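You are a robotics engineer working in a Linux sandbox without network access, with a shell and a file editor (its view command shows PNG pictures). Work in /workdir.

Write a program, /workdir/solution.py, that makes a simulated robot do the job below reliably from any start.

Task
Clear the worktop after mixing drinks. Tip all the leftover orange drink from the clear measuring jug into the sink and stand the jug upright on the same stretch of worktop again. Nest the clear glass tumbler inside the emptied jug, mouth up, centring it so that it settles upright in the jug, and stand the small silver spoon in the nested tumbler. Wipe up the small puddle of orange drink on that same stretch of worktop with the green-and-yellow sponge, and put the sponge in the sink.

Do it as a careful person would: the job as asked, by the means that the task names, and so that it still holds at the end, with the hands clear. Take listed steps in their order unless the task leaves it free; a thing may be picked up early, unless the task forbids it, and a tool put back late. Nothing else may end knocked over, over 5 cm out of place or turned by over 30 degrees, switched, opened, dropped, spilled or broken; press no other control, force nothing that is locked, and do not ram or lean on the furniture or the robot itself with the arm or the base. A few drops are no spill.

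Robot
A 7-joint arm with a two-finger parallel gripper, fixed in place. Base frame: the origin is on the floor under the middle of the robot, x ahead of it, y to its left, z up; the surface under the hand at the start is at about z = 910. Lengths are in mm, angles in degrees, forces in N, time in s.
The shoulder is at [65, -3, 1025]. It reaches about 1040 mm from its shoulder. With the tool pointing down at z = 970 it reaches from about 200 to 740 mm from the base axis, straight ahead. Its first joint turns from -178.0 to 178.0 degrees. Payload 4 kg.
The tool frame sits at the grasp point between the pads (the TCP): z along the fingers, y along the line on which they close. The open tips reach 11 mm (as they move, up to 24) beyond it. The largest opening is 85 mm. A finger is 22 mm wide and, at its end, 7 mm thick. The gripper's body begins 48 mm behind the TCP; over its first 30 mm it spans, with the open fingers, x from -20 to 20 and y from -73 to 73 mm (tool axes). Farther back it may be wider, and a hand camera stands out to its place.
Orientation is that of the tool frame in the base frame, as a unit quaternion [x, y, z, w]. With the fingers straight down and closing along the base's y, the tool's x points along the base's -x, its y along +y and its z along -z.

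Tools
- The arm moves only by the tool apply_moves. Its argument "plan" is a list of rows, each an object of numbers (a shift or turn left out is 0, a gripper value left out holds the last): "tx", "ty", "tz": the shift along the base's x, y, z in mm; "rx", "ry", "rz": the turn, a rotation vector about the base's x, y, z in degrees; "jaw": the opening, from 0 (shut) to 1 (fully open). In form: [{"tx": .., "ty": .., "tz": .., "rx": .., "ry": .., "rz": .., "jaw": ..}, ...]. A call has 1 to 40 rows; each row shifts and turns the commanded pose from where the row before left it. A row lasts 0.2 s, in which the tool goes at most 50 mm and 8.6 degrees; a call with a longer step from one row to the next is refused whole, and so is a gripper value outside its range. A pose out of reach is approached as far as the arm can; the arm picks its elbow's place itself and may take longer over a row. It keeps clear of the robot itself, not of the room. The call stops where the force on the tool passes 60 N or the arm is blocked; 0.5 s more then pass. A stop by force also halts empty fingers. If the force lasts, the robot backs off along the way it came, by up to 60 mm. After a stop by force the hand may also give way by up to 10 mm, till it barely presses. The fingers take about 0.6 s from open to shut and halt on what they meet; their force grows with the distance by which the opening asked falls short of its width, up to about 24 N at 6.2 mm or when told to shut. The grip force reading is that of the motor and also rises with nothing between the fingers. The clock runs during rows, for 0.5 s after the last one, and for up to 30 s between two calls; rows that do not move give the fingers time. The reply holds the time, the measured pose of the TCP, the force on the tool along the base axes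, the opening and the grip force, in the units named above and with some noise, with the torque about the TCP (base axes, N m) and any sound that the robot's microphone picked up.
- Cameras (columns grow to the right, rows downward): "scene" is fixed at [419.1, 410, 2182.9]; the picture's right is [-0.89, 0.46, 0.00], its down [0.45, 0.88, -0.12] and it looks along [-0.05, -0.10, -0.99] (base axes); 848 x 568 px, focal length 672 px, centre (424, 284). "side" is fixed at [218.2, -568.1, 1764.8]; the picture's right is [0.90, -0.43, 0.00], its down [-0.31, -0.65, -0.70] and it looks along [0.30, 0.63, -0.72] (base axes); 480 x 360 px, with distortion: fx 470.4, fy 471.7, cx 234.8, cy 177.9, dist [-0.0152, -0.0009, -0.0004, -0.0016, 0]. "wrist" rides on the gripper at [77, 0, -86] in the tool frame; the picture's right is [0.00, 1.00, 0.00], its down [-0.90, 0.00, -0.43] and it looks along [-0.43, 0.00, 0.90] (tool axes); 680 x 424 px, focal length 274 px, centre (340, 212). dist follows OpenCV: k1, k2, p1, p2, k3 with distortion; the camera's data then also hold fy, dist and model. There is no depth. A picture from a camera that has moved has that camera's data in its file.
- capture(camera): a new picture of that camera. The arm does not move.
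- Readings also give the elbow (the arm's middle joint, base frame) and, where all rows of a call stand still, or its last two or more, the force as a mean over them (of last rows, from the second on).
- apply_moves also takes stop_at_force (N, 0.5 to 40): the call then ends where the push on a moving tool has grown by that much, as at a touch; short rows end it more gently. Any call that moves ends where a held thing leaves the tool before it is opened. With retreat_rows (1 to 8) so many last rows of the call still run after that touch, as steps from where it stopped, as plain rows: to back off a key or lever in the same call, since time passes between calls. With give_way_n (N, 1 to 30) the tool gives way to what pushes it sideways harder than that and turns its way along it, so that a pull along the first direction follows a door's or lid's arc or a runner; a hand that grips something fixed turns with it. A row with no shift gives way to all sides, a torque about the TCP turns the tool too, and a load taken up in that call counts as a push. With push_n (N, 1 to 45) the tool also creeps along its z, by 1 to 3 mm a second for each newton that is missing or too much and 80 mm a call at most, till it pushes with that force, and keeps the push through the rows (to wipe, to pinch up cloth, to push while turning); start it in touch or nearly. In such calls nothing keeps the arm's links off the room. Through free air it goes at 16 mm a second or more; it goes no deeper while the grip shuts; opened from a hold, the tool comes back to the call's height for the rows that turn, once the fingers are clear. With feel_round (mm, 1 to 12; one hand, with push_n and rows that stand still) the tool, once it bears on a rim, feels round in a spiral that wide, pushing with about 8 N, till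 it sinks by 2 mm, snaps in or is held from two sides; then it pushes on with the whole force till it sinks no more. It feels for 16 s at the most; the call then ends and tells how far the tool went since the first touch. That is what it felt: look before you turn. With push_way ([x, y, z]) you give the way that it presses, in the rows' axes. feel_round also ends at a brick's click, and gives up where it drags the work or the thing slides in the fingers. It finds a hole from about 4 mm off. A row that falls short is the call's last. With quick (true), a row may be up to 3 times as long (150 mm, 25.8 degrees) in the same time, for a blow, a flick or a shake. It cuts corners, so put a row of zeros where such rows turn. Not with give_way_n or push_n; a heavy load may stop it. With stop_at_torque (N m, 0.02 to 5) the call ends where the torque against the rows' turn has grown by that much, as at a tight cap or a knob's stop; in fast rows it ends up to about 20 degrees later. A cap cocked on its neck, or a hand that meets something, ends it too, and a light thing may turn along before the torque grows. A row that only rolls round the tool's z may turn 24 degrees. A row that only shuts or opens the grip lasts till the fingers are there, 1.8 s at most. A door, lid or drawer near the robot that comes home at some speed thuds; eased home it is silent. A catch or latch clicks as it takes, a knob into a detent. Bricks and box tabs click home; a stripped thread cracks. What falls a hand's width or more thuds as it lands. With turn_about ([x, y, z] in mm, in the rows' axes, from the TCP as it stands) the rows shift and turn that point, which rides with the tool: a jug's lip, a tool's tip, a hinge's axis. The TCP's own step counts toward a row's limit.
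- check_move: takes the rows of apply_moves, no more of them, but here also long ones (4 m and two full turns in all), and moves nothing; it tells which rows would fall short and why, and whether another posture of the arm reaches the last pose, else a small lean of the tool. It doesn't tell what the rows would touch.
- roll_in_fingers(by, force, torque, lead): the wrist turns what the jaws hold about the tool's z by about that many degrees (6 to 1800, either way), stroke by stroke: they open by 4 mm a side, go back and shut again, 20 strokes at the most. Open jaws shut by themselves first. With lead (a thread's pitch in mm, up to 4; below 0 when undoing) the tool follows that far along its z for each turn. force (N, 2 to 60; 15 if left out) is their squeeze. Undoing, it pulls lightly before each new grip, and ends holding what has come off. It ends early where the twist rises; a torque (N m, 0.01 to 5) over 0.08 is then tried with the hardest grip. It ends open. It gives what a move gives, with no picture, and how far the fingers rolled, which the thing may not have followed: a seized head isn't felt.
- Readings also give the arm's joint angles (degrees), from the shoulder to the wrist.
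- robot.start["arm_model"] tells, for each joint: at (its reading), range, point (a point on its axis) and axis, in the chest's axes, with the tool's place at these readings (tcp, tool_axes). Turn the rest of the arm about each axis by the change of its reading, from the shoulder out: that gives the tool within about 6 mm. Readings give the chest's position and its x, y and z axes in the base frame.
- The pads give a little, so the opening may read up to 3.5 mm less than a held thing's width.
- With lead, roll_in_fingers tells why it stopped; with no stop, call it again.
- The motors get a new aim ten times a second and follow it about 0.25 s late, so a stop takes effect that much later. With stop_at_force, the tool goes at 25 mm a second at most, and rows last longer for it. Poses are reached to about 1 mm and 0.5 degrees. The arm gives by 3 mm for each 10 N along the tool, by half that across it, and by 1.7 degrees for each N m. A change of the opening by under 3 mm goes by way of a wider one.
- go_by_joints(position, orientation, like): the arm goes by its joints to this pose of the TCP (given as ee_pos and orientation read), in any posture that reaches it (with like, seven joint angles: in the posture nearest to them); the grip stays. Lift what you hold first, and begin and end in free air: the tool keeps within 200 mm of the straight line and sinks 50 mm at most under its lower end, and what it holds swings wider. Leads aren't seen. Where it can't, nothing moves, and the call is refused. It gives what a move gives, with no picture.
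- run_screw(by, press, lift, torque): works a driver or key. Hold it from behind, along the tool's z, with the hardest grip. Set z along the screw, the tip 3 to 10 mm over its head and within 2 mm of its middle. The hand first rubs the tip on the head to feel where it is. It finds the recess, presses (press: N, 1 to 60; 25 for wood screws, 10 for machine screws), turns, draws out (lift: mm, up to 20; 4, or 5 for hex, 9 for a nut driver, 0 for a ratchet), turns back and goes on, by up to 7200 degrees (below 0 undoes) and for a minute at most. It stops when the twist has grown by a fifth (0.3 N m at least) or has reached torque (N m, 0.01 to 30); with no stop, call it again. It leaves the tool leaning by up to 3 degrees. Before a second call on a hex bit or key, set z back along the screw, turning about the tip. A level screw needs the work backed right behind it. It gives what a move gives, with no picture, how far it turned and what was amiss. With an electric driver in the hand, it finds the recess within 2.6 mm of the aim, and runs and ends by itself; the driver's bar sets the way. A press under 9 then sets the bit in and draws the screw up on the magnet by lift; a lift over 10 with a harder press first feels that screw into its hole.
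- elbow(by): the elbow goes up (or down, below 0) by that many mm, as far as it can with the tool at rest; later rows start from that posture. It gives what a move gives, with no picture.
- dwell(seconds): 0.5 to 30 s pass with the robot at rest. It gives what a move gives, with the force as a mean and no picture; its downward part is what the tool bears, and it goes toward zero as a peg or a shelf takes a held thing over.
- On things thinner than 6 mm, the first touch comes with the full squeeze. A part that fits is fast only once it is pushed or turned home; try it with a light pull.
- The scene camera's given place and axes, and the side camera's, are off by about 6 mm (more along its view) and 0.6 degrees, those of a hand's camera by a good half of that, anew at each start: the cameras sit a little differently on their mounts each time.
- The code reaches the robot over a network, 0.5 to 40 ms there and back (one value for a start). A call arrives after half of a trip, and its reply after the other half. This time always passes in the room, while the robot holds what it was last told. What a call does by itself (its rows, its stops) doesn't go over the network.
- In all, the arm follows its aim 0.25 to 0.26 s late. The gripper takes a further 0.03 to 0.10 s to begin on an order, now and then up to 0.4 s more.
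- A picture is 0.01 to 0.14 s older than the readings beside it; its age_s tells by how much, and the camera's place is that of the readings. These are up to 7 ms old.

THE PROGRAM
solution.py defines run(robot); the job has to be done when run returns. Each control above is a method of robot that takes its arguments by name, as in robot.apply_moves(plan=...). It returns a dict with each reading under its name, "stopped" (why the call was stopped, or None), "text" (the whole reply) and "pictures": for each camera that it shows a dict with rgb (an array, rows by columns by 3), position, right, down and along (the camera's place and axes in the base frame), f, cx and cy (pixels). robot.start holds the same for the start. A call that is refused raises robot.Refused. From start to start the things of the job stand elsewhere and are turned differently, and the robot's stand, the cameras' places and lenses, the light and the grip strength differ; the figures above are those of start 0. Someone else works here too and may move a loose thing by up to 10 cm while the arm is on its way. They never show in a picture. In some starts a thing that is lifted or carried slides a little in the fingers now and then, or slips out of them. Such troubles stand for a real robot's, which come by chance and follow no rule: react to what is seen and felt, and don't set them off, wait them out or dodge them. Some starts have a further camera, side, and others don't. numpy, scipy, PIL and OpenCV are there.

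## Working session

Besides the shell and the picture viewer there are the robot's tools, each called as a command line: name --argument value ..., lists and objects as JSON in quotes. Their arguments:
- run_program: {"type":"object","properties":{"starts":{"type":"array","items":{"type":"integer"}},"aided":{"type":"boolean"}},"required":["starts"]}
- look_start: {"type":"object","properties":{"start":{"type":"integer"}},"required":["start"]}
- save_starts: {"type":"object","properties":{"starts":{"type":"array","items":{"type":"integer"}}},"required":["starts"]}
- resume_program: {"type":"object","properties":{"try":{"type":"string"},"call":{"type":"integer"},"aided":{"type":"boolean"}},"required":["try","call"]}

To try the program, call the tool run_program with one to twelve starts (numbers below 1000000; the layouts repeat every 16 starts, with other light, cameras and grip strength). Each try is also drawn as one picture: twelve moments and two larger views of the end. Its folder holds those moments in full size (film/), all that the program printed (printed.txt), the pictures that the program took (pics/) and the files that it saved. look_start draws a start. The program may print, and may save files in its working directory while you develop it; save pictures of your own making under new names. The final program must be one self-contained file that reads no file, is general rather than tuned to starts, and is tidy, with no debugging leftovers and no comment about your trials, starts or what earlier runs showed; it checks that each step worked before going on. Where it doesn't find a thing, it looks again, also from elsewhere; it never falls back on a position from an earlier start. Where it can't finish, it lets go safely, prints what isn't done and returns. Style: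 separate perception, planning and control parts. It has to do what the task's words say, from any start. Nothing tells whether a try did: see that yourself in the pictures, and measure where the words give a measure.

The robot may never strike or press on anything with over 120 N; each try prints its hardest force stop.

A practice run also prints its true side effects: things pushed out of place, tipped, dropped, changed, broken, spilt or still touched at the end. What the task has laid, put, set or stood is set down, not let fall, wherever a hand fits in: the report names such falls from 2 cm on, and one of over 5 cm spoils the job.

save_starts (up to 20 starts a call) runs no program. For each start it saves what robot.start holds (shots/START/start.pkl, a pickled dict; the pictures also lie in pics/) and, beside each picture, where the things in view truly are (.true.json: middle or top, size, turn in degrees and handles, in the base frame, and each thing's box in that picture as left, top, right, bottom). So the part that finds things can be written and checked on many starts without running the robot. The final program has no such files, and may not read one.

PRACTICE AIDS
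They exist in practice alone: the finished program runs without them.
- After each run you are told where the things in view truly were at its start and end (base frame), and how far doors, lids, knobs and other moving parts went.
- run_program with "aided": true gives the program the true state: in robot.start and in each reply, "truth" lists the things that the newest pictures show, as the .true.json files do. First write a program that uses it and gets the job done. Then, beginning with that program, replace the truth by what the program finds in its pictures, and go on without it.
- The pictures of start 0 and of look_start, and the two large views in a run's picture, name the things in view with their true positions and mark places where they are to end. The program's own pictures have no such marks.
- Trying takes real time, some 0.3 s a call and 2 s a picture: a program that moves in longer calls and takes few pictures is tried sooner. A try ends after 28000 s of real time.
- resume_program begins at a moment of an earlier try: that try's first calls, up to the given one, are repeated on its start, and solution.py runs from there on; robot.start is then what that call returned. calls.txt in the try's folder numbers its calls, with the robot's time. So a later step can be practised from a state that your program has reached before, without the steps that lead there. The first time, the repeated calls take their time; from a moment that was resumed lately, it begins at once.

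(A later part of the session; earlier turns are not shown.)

View /workdir/view/scene0.png

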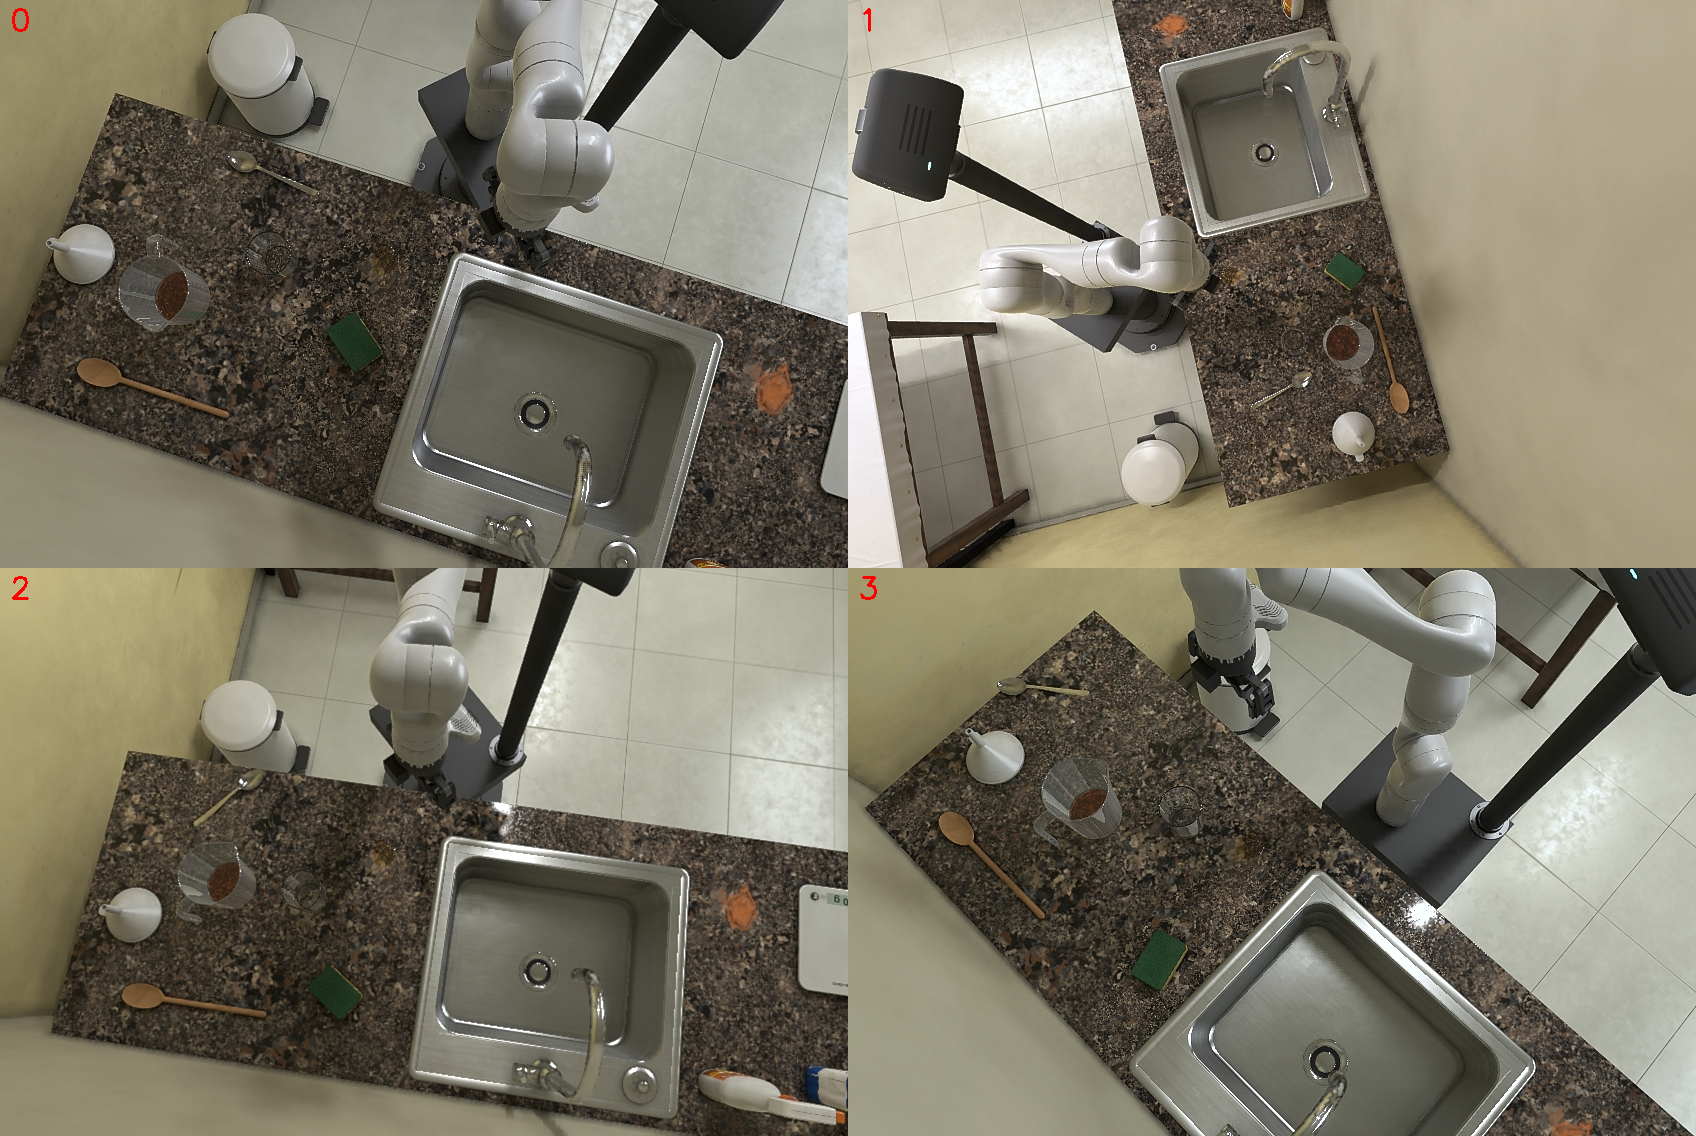

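View /workdir/view/scene1.png

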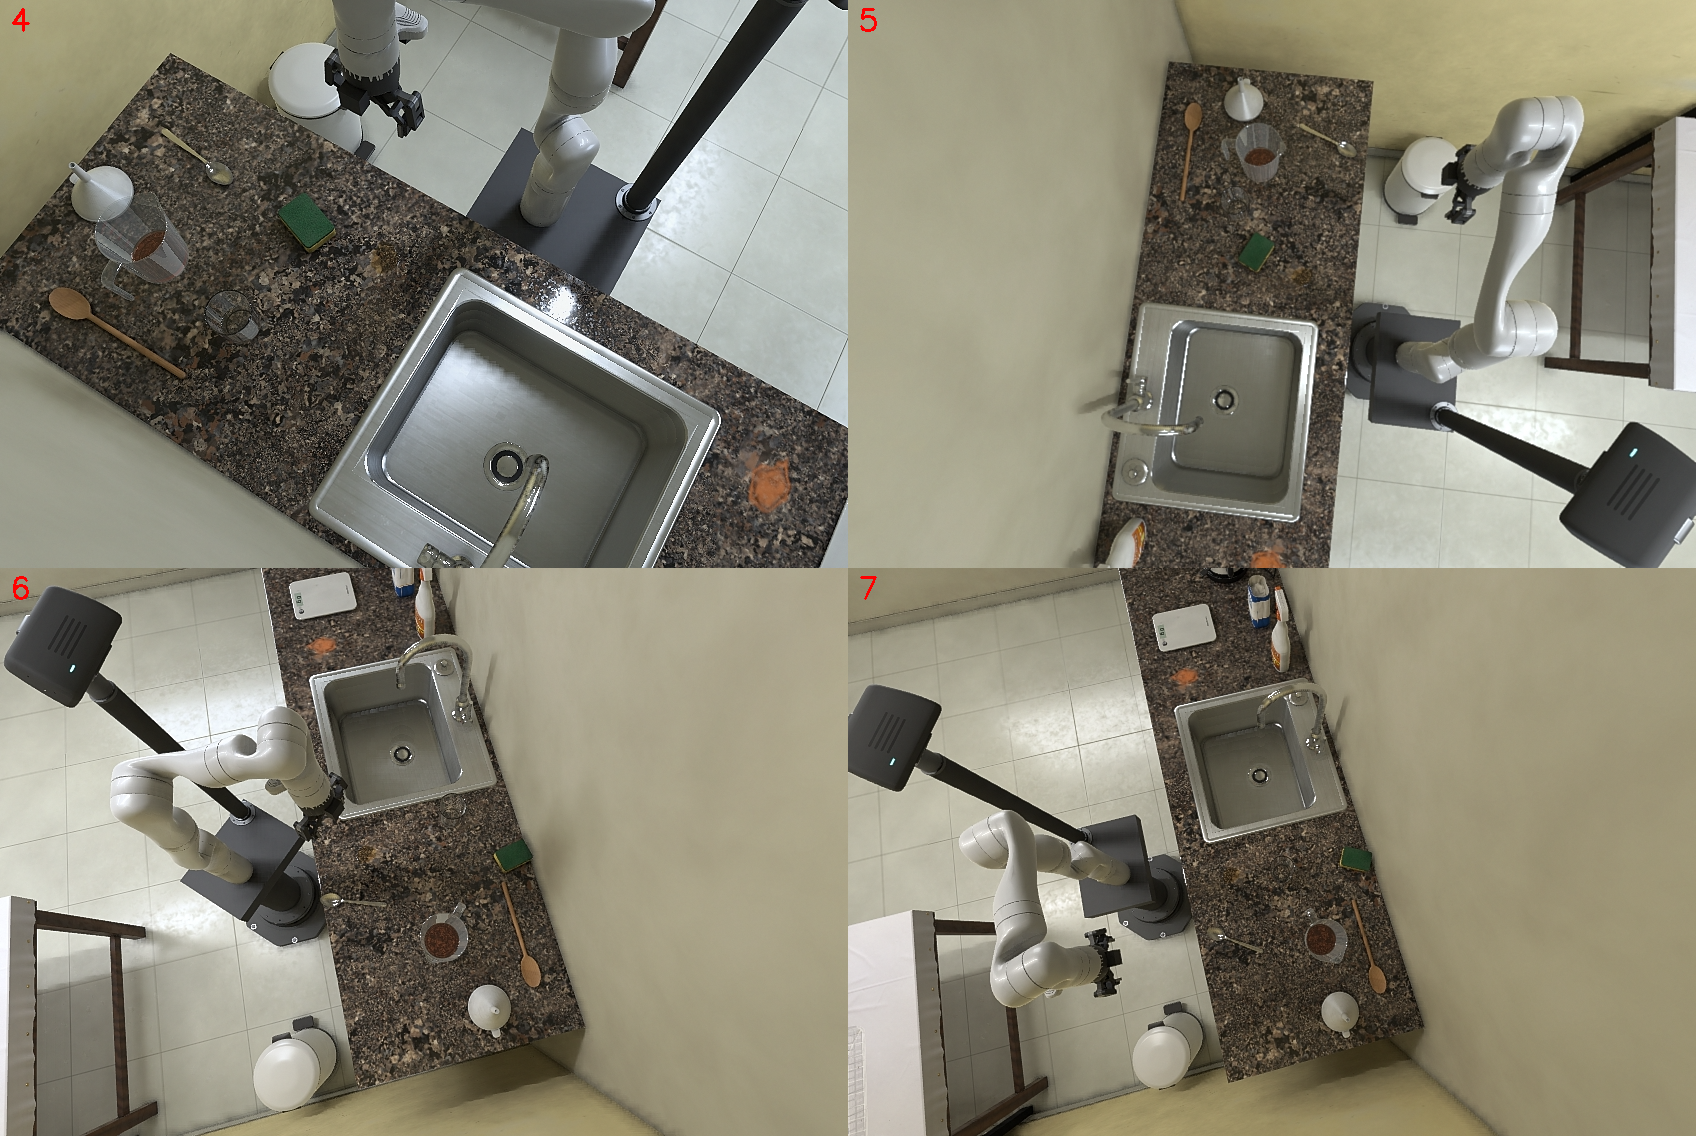

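View /workdir/view/scene2.png

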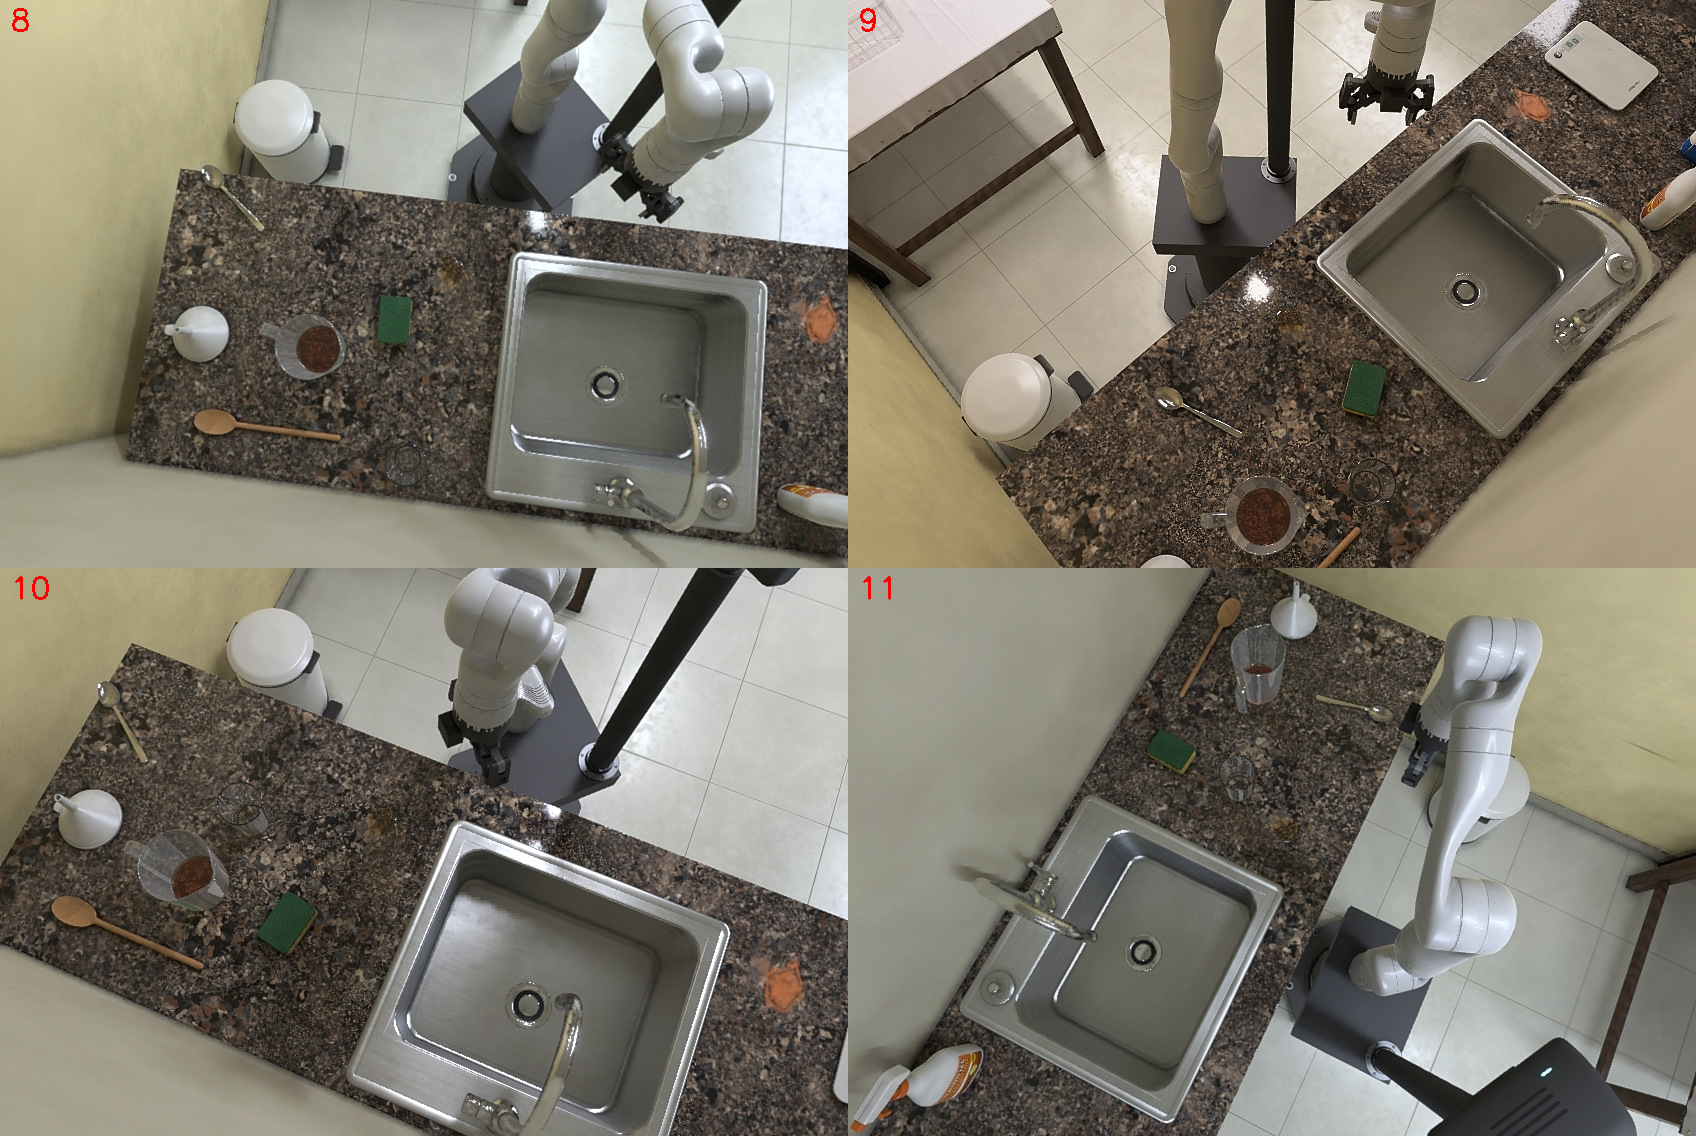

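View /workdir/view/scene3.png

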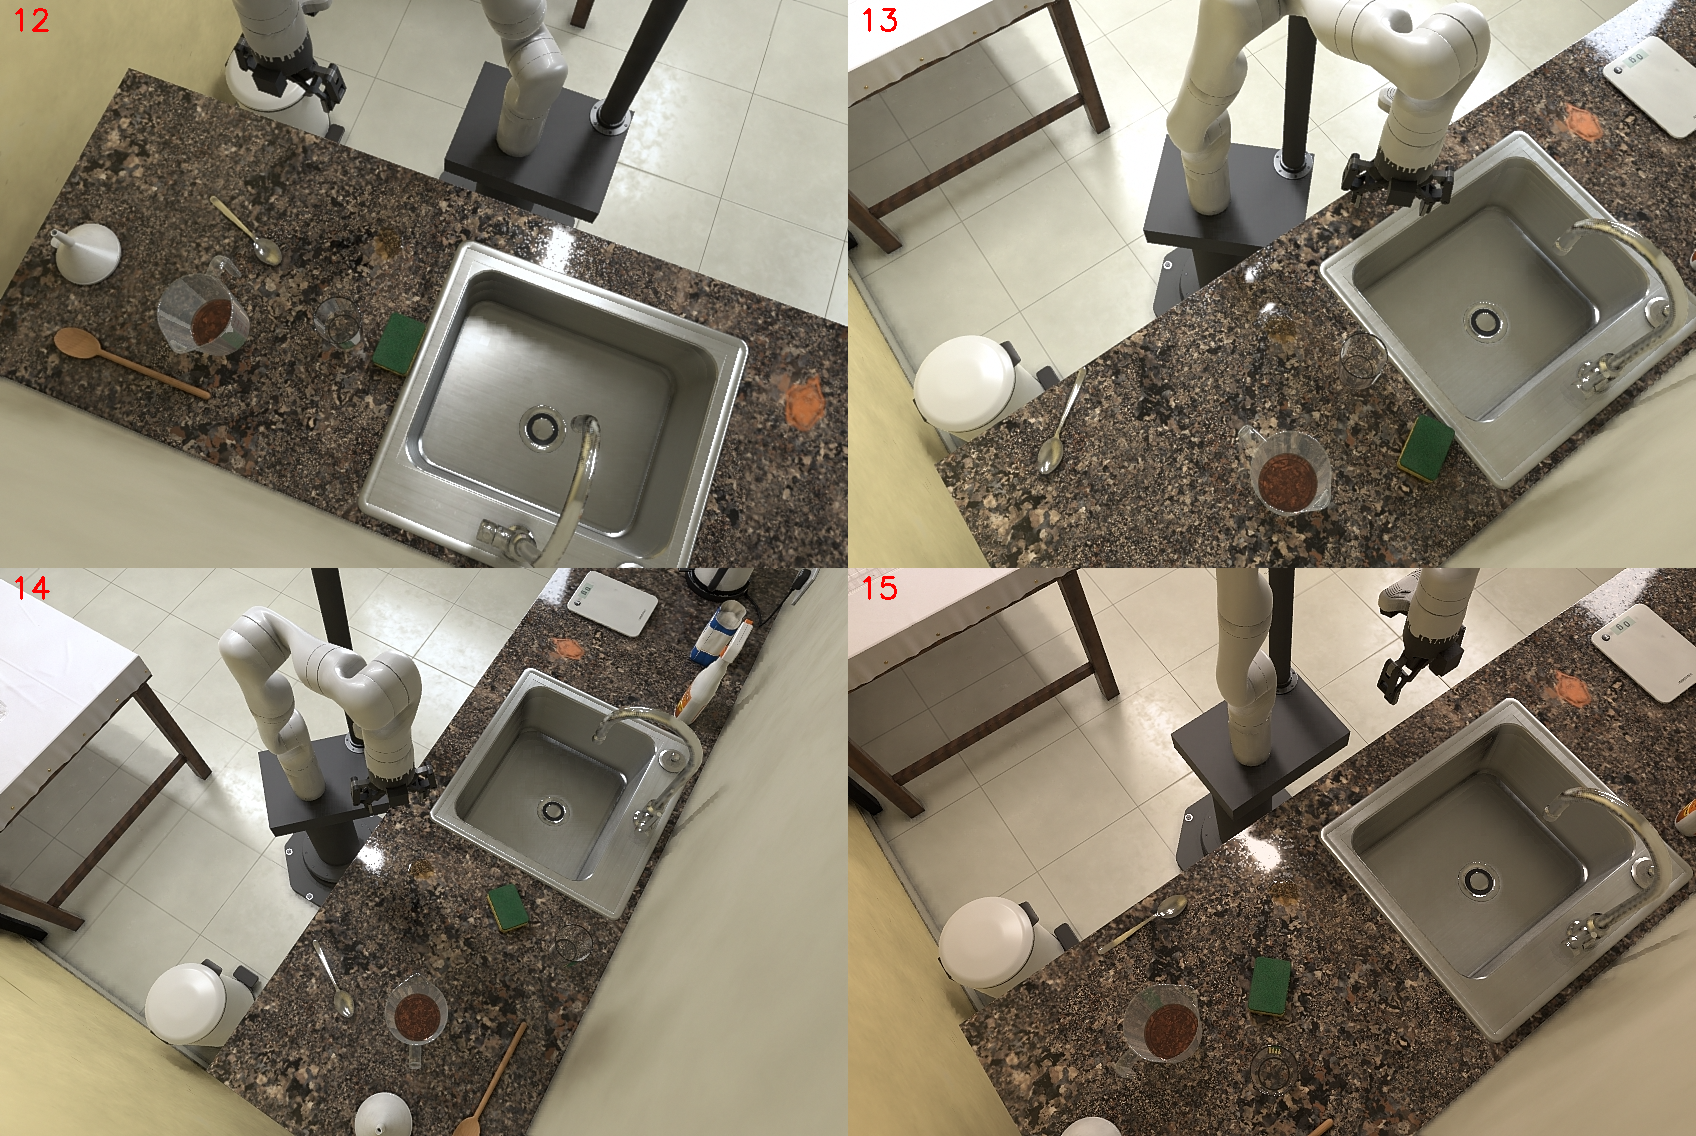

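```bash
cd /workdir; mkdir -p dev; cat > dev/common.py <<'EOF'
import pickle, json, glob, numpy as np, cv2
def load(i):
    s=pickle.load(open(f'/workdir/shots/{i}/start.pkl','rb'))
    T={}
    for f in glob.glob(f'/workdir/shots/{i}/pics/*.true.json'):
        for t in json.load(open(f))['things']: T.setdefault(t['name'],t)
    return s,T
def proj(p,X):
    d=np.asarray(X,float)-p['position']
    z=d@p['along']
    return np.stack([p['cx']+p['f']*(d@p['right'])/z,p['cy']+p.get('fy',p['f'])*(d@p['down'])/z],-1)
def kframe(T):
    s=T['sink bowl inside']; a=np.radians(s['yaw'])
    u=np.array([np.cos(a),np.sin(a),0]); v=np.array([-u[1],u[0],0])
    return np.array(s['top'][:2]+[0.]),u,v   # u: away from the sink along worktop, v: to the wall
def rect(p,o,u,v,ur,vr,res=1.0,z=910):
    U,V=np.meshgrid(np.arange(ur[0],ur[1],res),np.arange(vr[1],vr[0],-res))
    X=o+U[...,None]*u+V[...,None]*v; X[...,2]=z
    q=proj(p,X).astype(np.float32)
    return cv2.remap(p['rgb'],q[...,0],q[...,1],cv2.INTER_CUBIC)
EOF
cd dev; python3 -c "
from common import *
ims=[]
for i in range(16):
    s,T=load(i); o,u,v=kframe(T)
    def k(X): d=np.array(X[:2]+[0])-o; return (int(d@u),int(d@v))
    print(i,'robot',k([0,0]),'wt',k(T['right sink unit worktop']['top']),*[(n[:5],k(T[n]['centre'])) for n in ['measuring jug','tumbler','spoon','sponge']])
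    im=rect(s['pictures']['scene'],o,u,v,(-300,1100),(-350,350),2.5)
    cv2.putText(im,str(i),(10,30),0,1,(255,0,0),2)
    ims.append(im[:,:,::-1])
cv2.imwrite('../view/rect.png',np.vstack([np.hstack(ims[i:i+3]) for i in range(0,15,3)]))
s,T=load(13); a=s['pictures']['scene']['rgb']
s,T=load(4); b=s['pictures']['scene']['rgb']
cv2.imwrite('../view/zoom.png',np.hstack([cv2.resize(a[290:530,370:610],None,fx=3.5,fy=3.5,interpolation=cv2.INTER_CUBIC),cv2.resize(b[120:360,50:290],None,fx=3.5,fy=3.5,interpolation=cv2.INTER_CUBIC)])[:,:,::-1])
"
```

```text
0 robot (250, -592) wt (647, -4) ('measu', (735, 12)) ('tumbl', (580, -99)) ('spoon', (645, -252)) ('spong', (391, 3))
1 robot (300, -642) wt (647, -4) ('measu', (659, 91)) ('tumbl', (605, -34)) ('spoon', (732, -101)) ('spong', (456, 149))
2 robot (299, -592) wt (647, -4) ('measu', (704, -32)) ('tumbl', (531, -47)) ('spoon', (747, -235)) ('spong', (437, 140))
3 robot (249, -543) wt (647, -5) ('measu', (653, 12)) ('tumbl', (514, -114)) ('spoon', (932, -112)) ('spong', (354, 109))
4 robot (199, -543) wt (648, -5) ('measu', (742, 62)) ('tumbl', (544, 76)) ('spoon', (811, -152)) ('spong', (547, -144))
5 robot (199, -593) wt (647, -5) ('measu', (703, 5)) ('tumbl', (564, 40)) ('spoon', (799, -196)) ('spong', (442, -28))
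6 robot (250, -643) wt (647, -5) ('measu', (678, 0)) ('tumbl', (337, 110)) ('spoon', (522, -228)) ('spong', (504, 254))
7 robot (249, -643) wt (647, -5) ('measu', (652, 62)) ('tumbl', (425, 1)) ('spoon', (602, -199)) ('spong', (446, 251))
8 robot (200, -642) wt (647, -4) ('measu', (651, 28)) ('tumbl', (431, 227)) ('spoon', (871, -260)) ('spong', (492, -44))
9 robot (250, -592) wt (647, -4) ('measu', (693, 65)) ('tumbl', (509, 164)) ('spoon', (648, -146)) ('spong', (386, 38))
10 robot (200, -593) wt (647, -5) ('measu', (659, 71)) ('tumbl', (614, -74)) ('spoon', (927, -153)) ('spong', (465, 79))
11 robot (199, -543) wt (648, -5) ('measu', (672, 50)) ('tumbl', (434, -22)) ('spoon', (733, -178)) ('spong', (436, 152))
12 robot (249, -593) wt (648, -5) ('measu', (608, 72)) ('tumbl', (403, 12)) ('spoon', (643, -92)) ('spong', (300, 2))
13 robot (250, -592) wt (647, -4) ('measu', (548, 47)) ('tumbl', (328, -21)) ('spoon', (786, -248)) ('spong', (324, 153))
14 robot (249, -642) wt (647, -4) ('measu', (692, 12)) ('tumbl', (388, 209)) ('spoon', (706, -198)) ('spong', (371, 55))
15 robot (199, -593) wt (648, -5) ('measu', (719, -71)) ('tumbl', (604, 86)) ('spoon', (640, -269)) ('spong', (521, -35))
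```

View /workdir/view/rect.png

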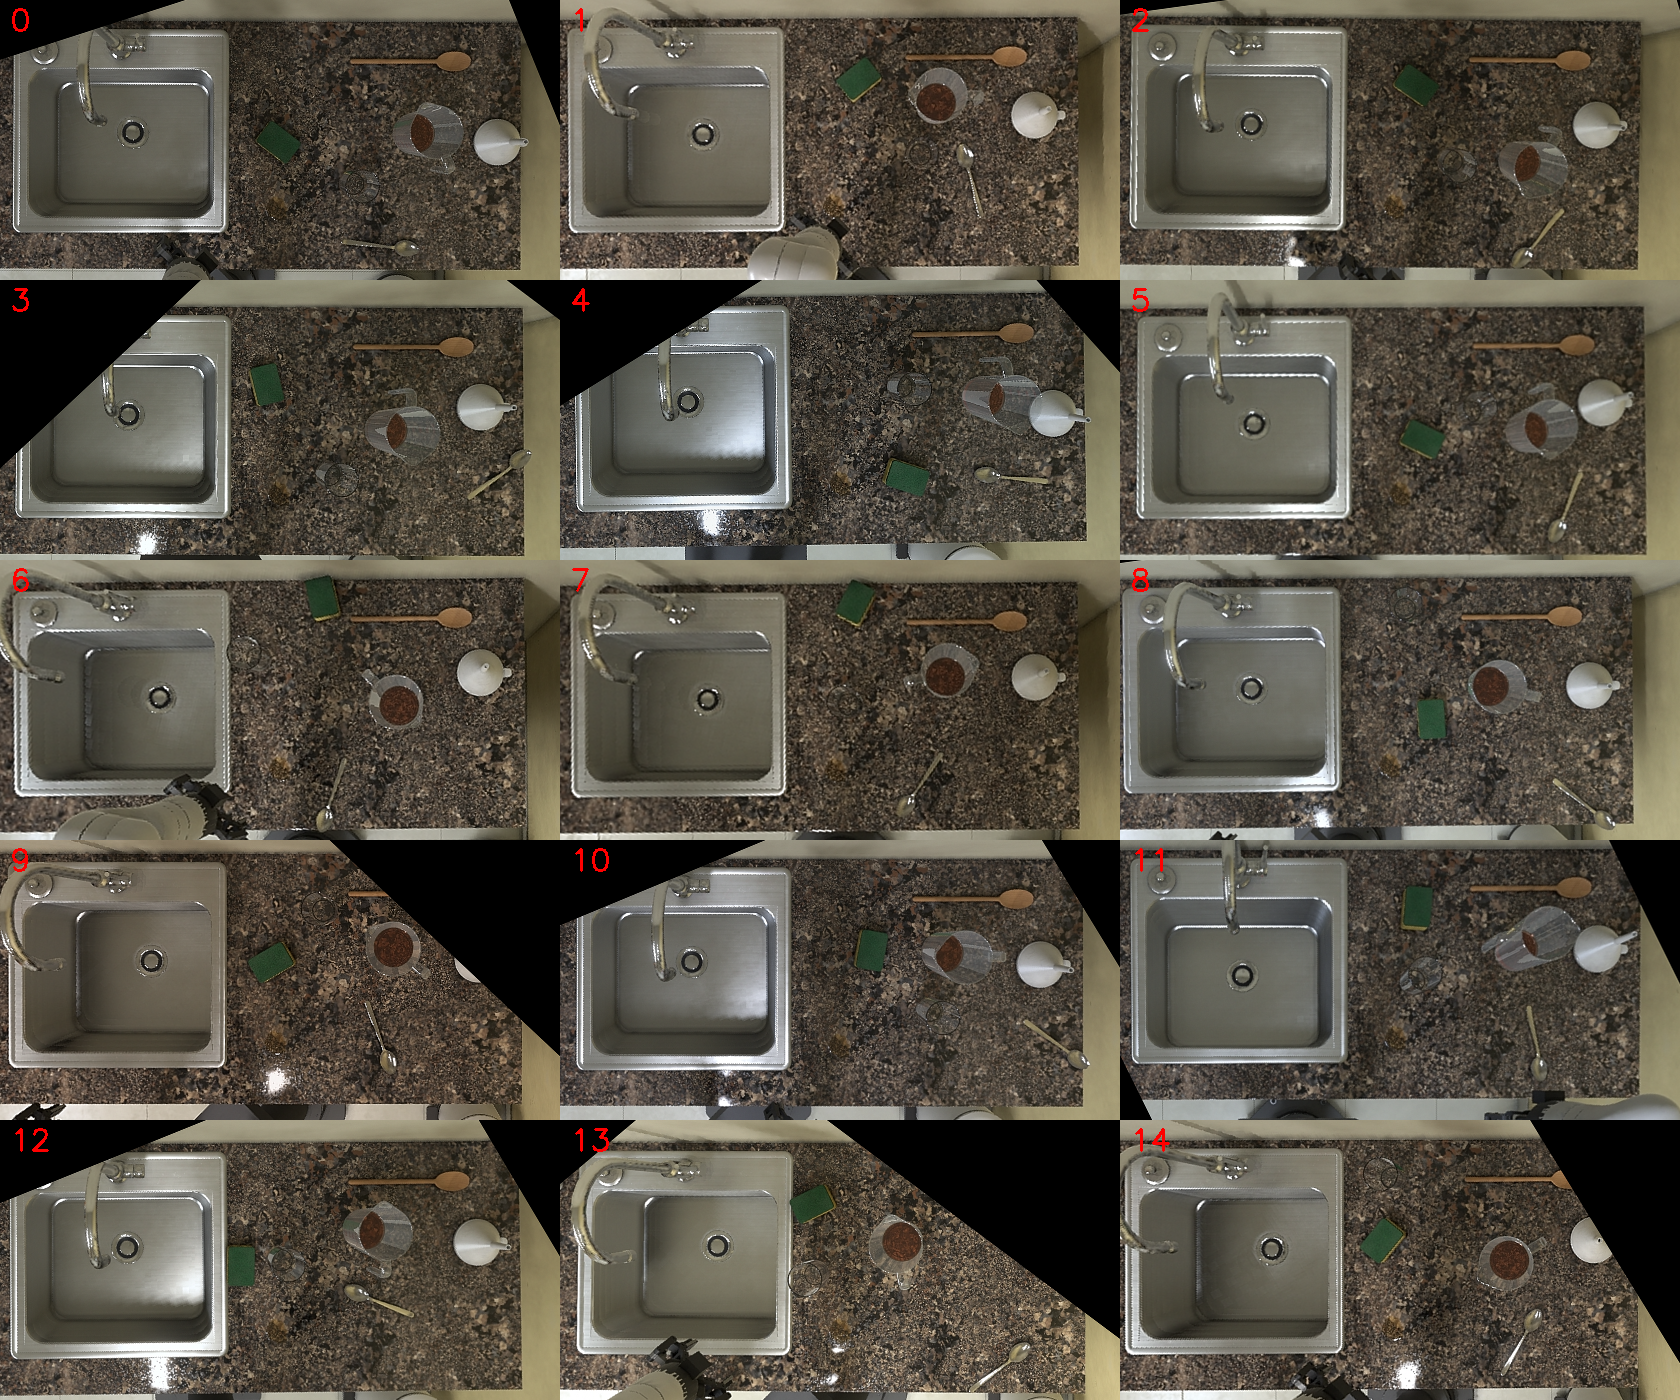

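View /workdir/view/zoom.png

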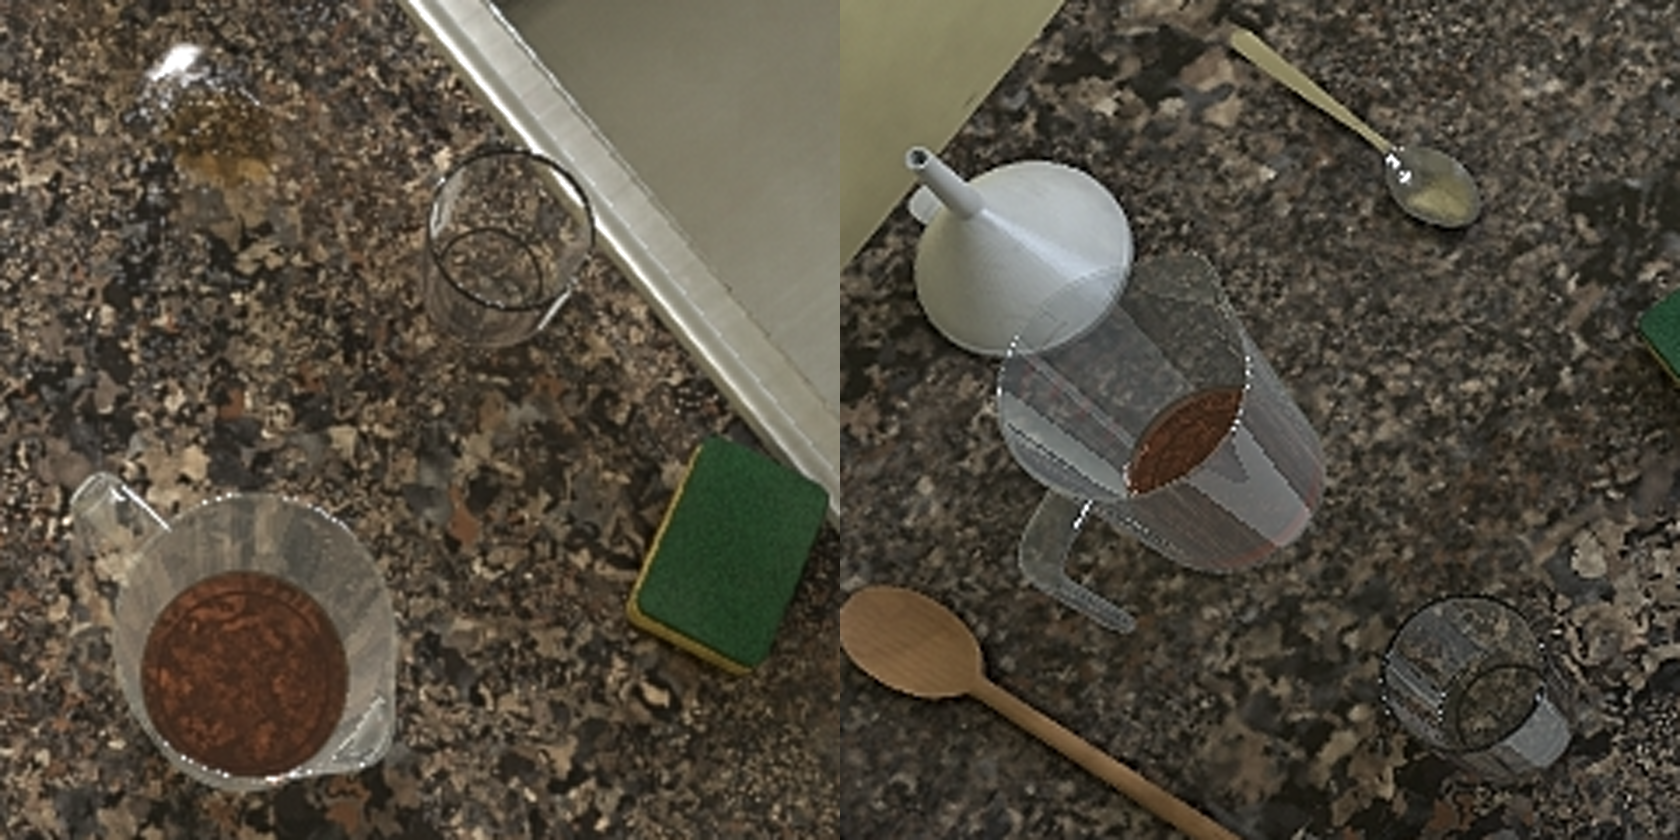

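```bash
cd /workdir; mkdir -p dev/x; cat > dev/x/base.py <<'EOF'
import numpy as np, cv2, pickle, time
from scipy.spatial.transform import Rotation as Rot
UP=np.array([0,0,1.])
def unit(v):
    v=np.asarray(v,float); return v/np.linalg.norm(v)
def rotv(v): return Rot.from_rotvec(np.asarray(v,float),degrees=True).as_matrix()
def rvec(R): return Rot.from_matrix(R).as_rotvec(degrees=True)
def hdir(a): return np.array([np.cos(np.radians(a)),np.sin(np.radians(a)),0])
def tool(az,tilt=0,roll=0):
    """camera on the far side; tilt leans the fingers outward along az."""
    d=hdir(az); t=np.radians(tilt)
    z=d*np.sin(t)-UP*np.cos(t); x=d*np.cos(t)+UP*np.sin(t)
    return np.stack([x,np.cross(z,x),z],1)@rotv([0,0,roll])
class X:
    def __init__(s,robot):
        s.r=robot; s.last=robot.start; s.log=[]; s.truth=robot.start.get('truth')
        s.keep('start',robot.start)
    def keep(s,tag,rep):
        s.log.append((tag,rep))
    def save(s): pickle.dump(s.log,open('log.pkl','wb'))
    @property
    def p(s): return np.array(s.last['ee_pos'],float)
    @property
    def R(s): return Rot.from_quat(s.last['orientation']).as_matrix()
    def call(s,name,**k):
        t=time.time(); rep=getattr(s.r,name)(**k)
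        if 'ee_pos' in rep: s.last=rep
        print(name,'dt %.1f'%(time.time()-t),'clk',rep.get('clock'),rep.get('ee_pos'),'F',rep.get('contact_force'),'T',rep.get('torque'),'w',rep.get('grip_width'),rep.get('grasp_force'),'q',rep.get('joint angles'),'stop',rep.get('stopped'),list(rep.get('pictures',{})))
        return rep
    def move(s,p=None,R=None,jaw=None,step=40,astep=8,**k):
        p=s.p if p is None else np.asarray(p,float); R=s.R if R is None else R
        d=p-s.p; w=rvec(R@s.R.T)
        n=max(1,int(np.ceil(max(np.linalg.norm(d)/step,np.linalg.norm(w)/astep))))
        row=dict(zip(['tx','ty','tz','rx','ry','rz'],map(float,np.r_[d,w]/n)))
        if jaw is not None: row['jaw']=jaw/85
        while n>0:
            m=min(n,40); n-=m
            rep=s.call('apply_moves',plan=[row]*m,**k)
            if rep['stopped']: break
        return rep
    def jaw(s,w,n=4): return s.call('apply_moves',plan=[{'jaw':w/85}]*n)
    def joints(s,p,R,like=None):
        k=dict(position=[float(a) for a in p],orientation=[float(a) for a in Rot.from_matrix(R).as_quat()])
        if like is not None: k['like']=[float(a) for a in like]
        return s.call('go_by_joints',**k)
    def cap(s,c='wrist',tag=''):
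        rep=s.call('capture',camera=c); s.keep(tag or c,rep); return rep
def things(rep):
    t=rep.get('truth')
    if isinstance(t,dict): t=t['things']
    return {a['name']:a for a in t or []}
CAM=np.array([77,0,-86.])
EOF
cat > dev/x/e1.py <<'EOF'
def run(robot):
    import os; print(os.getcwd(), os.path.exists('/workdir/dev'))
    x=X(robot); T=things(robot.start); print(robot.start.keys())
    sk=T['sink bowl inside']; o=np.array(sk['top'][:2]+[0.]); u=hdir(sk['yaw']); v=np.cross(UP,u)
    def az(p): return np.degrees(np.arctan2(p[1],p[0]-60))
    def view(c,tilt=25,roll=0,tag=''):
        R=tool(az(c),tilt,roll); rep=x.move(c-R@CAM,R); return x.cap('wrist',tag)
    c=o+400*u-100*v+1330*UP
    R=tool(az(c),25); rep=x.joints(c-R@CAM,R,[az(c),20,0,60,0,70,0]); print(rep['text'])
    rep=x.cap(); print(rep['text'], rep.keys())
    rep=x.move(x.p+[0,0,5]); print(rep['text'],rep.keys())
    view(o+600*u-100*v+1330*UP)
    view(o+750*u-150*v+1330*UP)
    view(o+550*u+50*v+1300*UP,35)
    j=np.array(T['measuring jug']['centre']); t=np.array(T['tumbler']['centre']); sp=np.array(T['spoon']['centre'])
    view(np.r_[j[:2],1260],tag='jug')
    view(np.r_[j[:2]-120*hdir(az(j))[:2],1230],55,tag='jug2')
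    view(np.r_[t[:2],1230],tag='tum')
    view(np.r_[t[:2],1160],tag='tum2')
    view(np.r_[t[:2]+40*hdir(az(t))[:2],1200],0,tag='tum3')
    view(np.r_[sp[:2],1200],tag='spoon')
    view(np.r_[sp[:2],1080],tag='spoon2')
    view(np.r_[sp[:2],1200],tag='spoon3')
    view(o+390*u-165*v+1200*UP,tag='puddle')
    view(o+390*u-165*v+1100*UP,tag='puddle2')
    x.cap('scene')
    print(robot.check_move(plan=[{'tx':900}]))
    x.save()
EOF
cat dev/x/base.py dev/x/e1.py > solution.py
```

```text
(no output)
```

run_program --starts '[0]' --aided true

```text
start 0: the program ran to its end; ended at 31 s after 31 calls; force stops 0; side effects: sponge was laid on the spill, not wiped over it; picture: runs/002_start0/film.png
truly, at the start (base frame, mm): sponge middle [521.0, 322.0, 926.0]; sink bowl inside top [242.0, 596.0, 740.0], turned -45.0 degrees; measuring jug middle [771.0, 85.0, 982.0], turned -110.0 degrees; sink bowl middle [243.0, 597.0, 752.0], turned -45.0 degrees; right sink unit worktop top [697.0, 135.0, 910.0], turned -45.0 degrees; tumbler middle [582.0, 115.0, 956.0], turned 133.0 degrees; spoon middle [520.0, -39.0, 919.0], turned -50.0 degrees; tap spout middle [353.0, 707.0, 1182.0], turned to 0.0 degrees (shut 0.0, open 60.0)
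truly, at the end (base frame, mm): sponge middle [521.0, 322.0, 926.0]; sink bowl inside top [242.0, 596.0, 740.0], turned -45.0 degrees; measuring jug middle [771.0, 85.0, 982.0], turned -110.0 degrees; sink bowl middle [243.0, 597.0, 752.0], turned -45.0 degrees; right sink unit worktop top [697.0, 135.0, 910.0], turned -45.0 degrees; tumbler middle [582.0, 115.0, 956.0], turned 133.0 degrees; spoon middle [520.0, -39.0, 919.0], turned -50.0 degrees; sink unit cupboard drawer middle [685.0, 58.0, 788.0], slid to 0.0 (shut 0.0, open 475.0)
truly, parts that move: tap spout turns from 0 (shut) to 60 (open) degrees: 0 at the start, 0 to 0 on the way, 0 at the end; sink unit cupboard drawer slides from 0 (shut) to 475 (open) mm: 0 at the start, 0 to 0 on the way, 0 at the end
.0, 8.9] stop None []
capture dt 1.8 clk None None F None T None w None None q None stop None ['wrist']
apply_moves dt 1.9 clk 27.2 [485.4, -35.4, 1089.6] F [-0.4, 1.0, 0.1] T [-0.04, -0.02, -0.03] w 85.0 0.0 q [19.5, -2.0, 23.7, 105.6, 1.4, 51.3, -1.1] stop None []
capture dt 1.3 clk None None F None T None w None None q None stop None ['wrist']
apply_moves dt 2.5 clk 29.4 [372.7, 190.2, 1090.7] F [-0.2, -0.4, 0.0] T [-0.01, 0.01, -0.03] w 85.0 0.0 q [37.9, -9.9, 5.2, 112.4, 2.3, 52.7, -2.7] stop None []
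capture dt 1.2 clk None None F None T None w None None q None stop None ['wrist']
apply_moves dt 1.5 clk 30.5 [371.8, 185.0, 987.5] F [0.6, -0.1, 0.5] T [0.01, -0.06, 0.0] w 85.0 0.1 q [36.7, -4.1, 6.2, 128.2, 0.3, 30.8, 0.1] stop None []
capture dt 1.3 clk None None F None T None w None None q None stop None ['wrist']
capture dt 1.8 clk None None F None T None w None None q None stop None ['scene']
{'stopped': None, 'text': 'would fall short: row 1 (row 1: joint 4 at its end (1 is at the shoulder); short by 413.0 mm and 0.0 degrees; no clear posture reaches the last pose from here)', 'would fall short': 'row 1 (row 1: joint 4 at its end (1 is at the shoulder); short by 413.0 mm and 0.0 degrees; no clear posture reaches the last pose from here)', 'truth': [{'name': 'sponge', 'centre': [521.0, 322.0, 926.0], 'corners': [[557.0, 281.0, 927.0], [545.0, 370.0, 913.0], [485.0, 362.0, 927.0], [497.0, 273.0, 939.0]], 'top_z': 942.0}, {'name': 'sink bowl inside', 'top': [242.0, 596.0, 740.0], 'size': [436.0, 346.0], 'yaw': -45.0}, {'name': 'measuring jug', 'centre': [771.0, 85.0, 982.0], 'size': [173.0, 120.0, 145.0], 'yaw': -110.0, 'tilt': 0, 'foot_top_z': [910.0, 1055.0], 'handles': [[742.0, 9.0, 990.0]]}, {'name': 'sink bowl', 'centre': [243.0, 597.0, 752.0], 'size': [468.0, 381.0, 316.0], 'yaw': -45.0, 'tilt': 0, 'foot_top_z': [594.0, 910.0]}, {'name': 'right sink unit worktop', 'top': [697.0, 135.0, 910.0], 'size': [697.0, 596.0], 'yaw': -45.0}, {'name': 'tumbler', 'centre': [582.0, 115.0, 956.0], 'size': [80.0, 78.0, 92.0], 'yaw': 133.0, 'tilt': 0, 'foot_top_z': [910.0, 1002.0]}, {'name': 'spoon', 'centre': [520.0, -39.0, 919.0], 'size': [189.0, 39.0, 18.0], 'yaw': -50.0, 'tilt': 0, 'foot_top_z': [910.0, 928.0], 'handles': [[504.0, -19.0, 918.0]]}, {'name': 'sink unit cupboard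 drawer', 'centre': [685.0, 58.0, 788.0], 'handles': [[511.0, -115.0, 806.0]], 'moves': 'slides', 'axis': [-0.71, -0.71, 0.0], 'now': 0.0, 'shut_open': [0.0, 475.0]}], 'pictures': {}}
```

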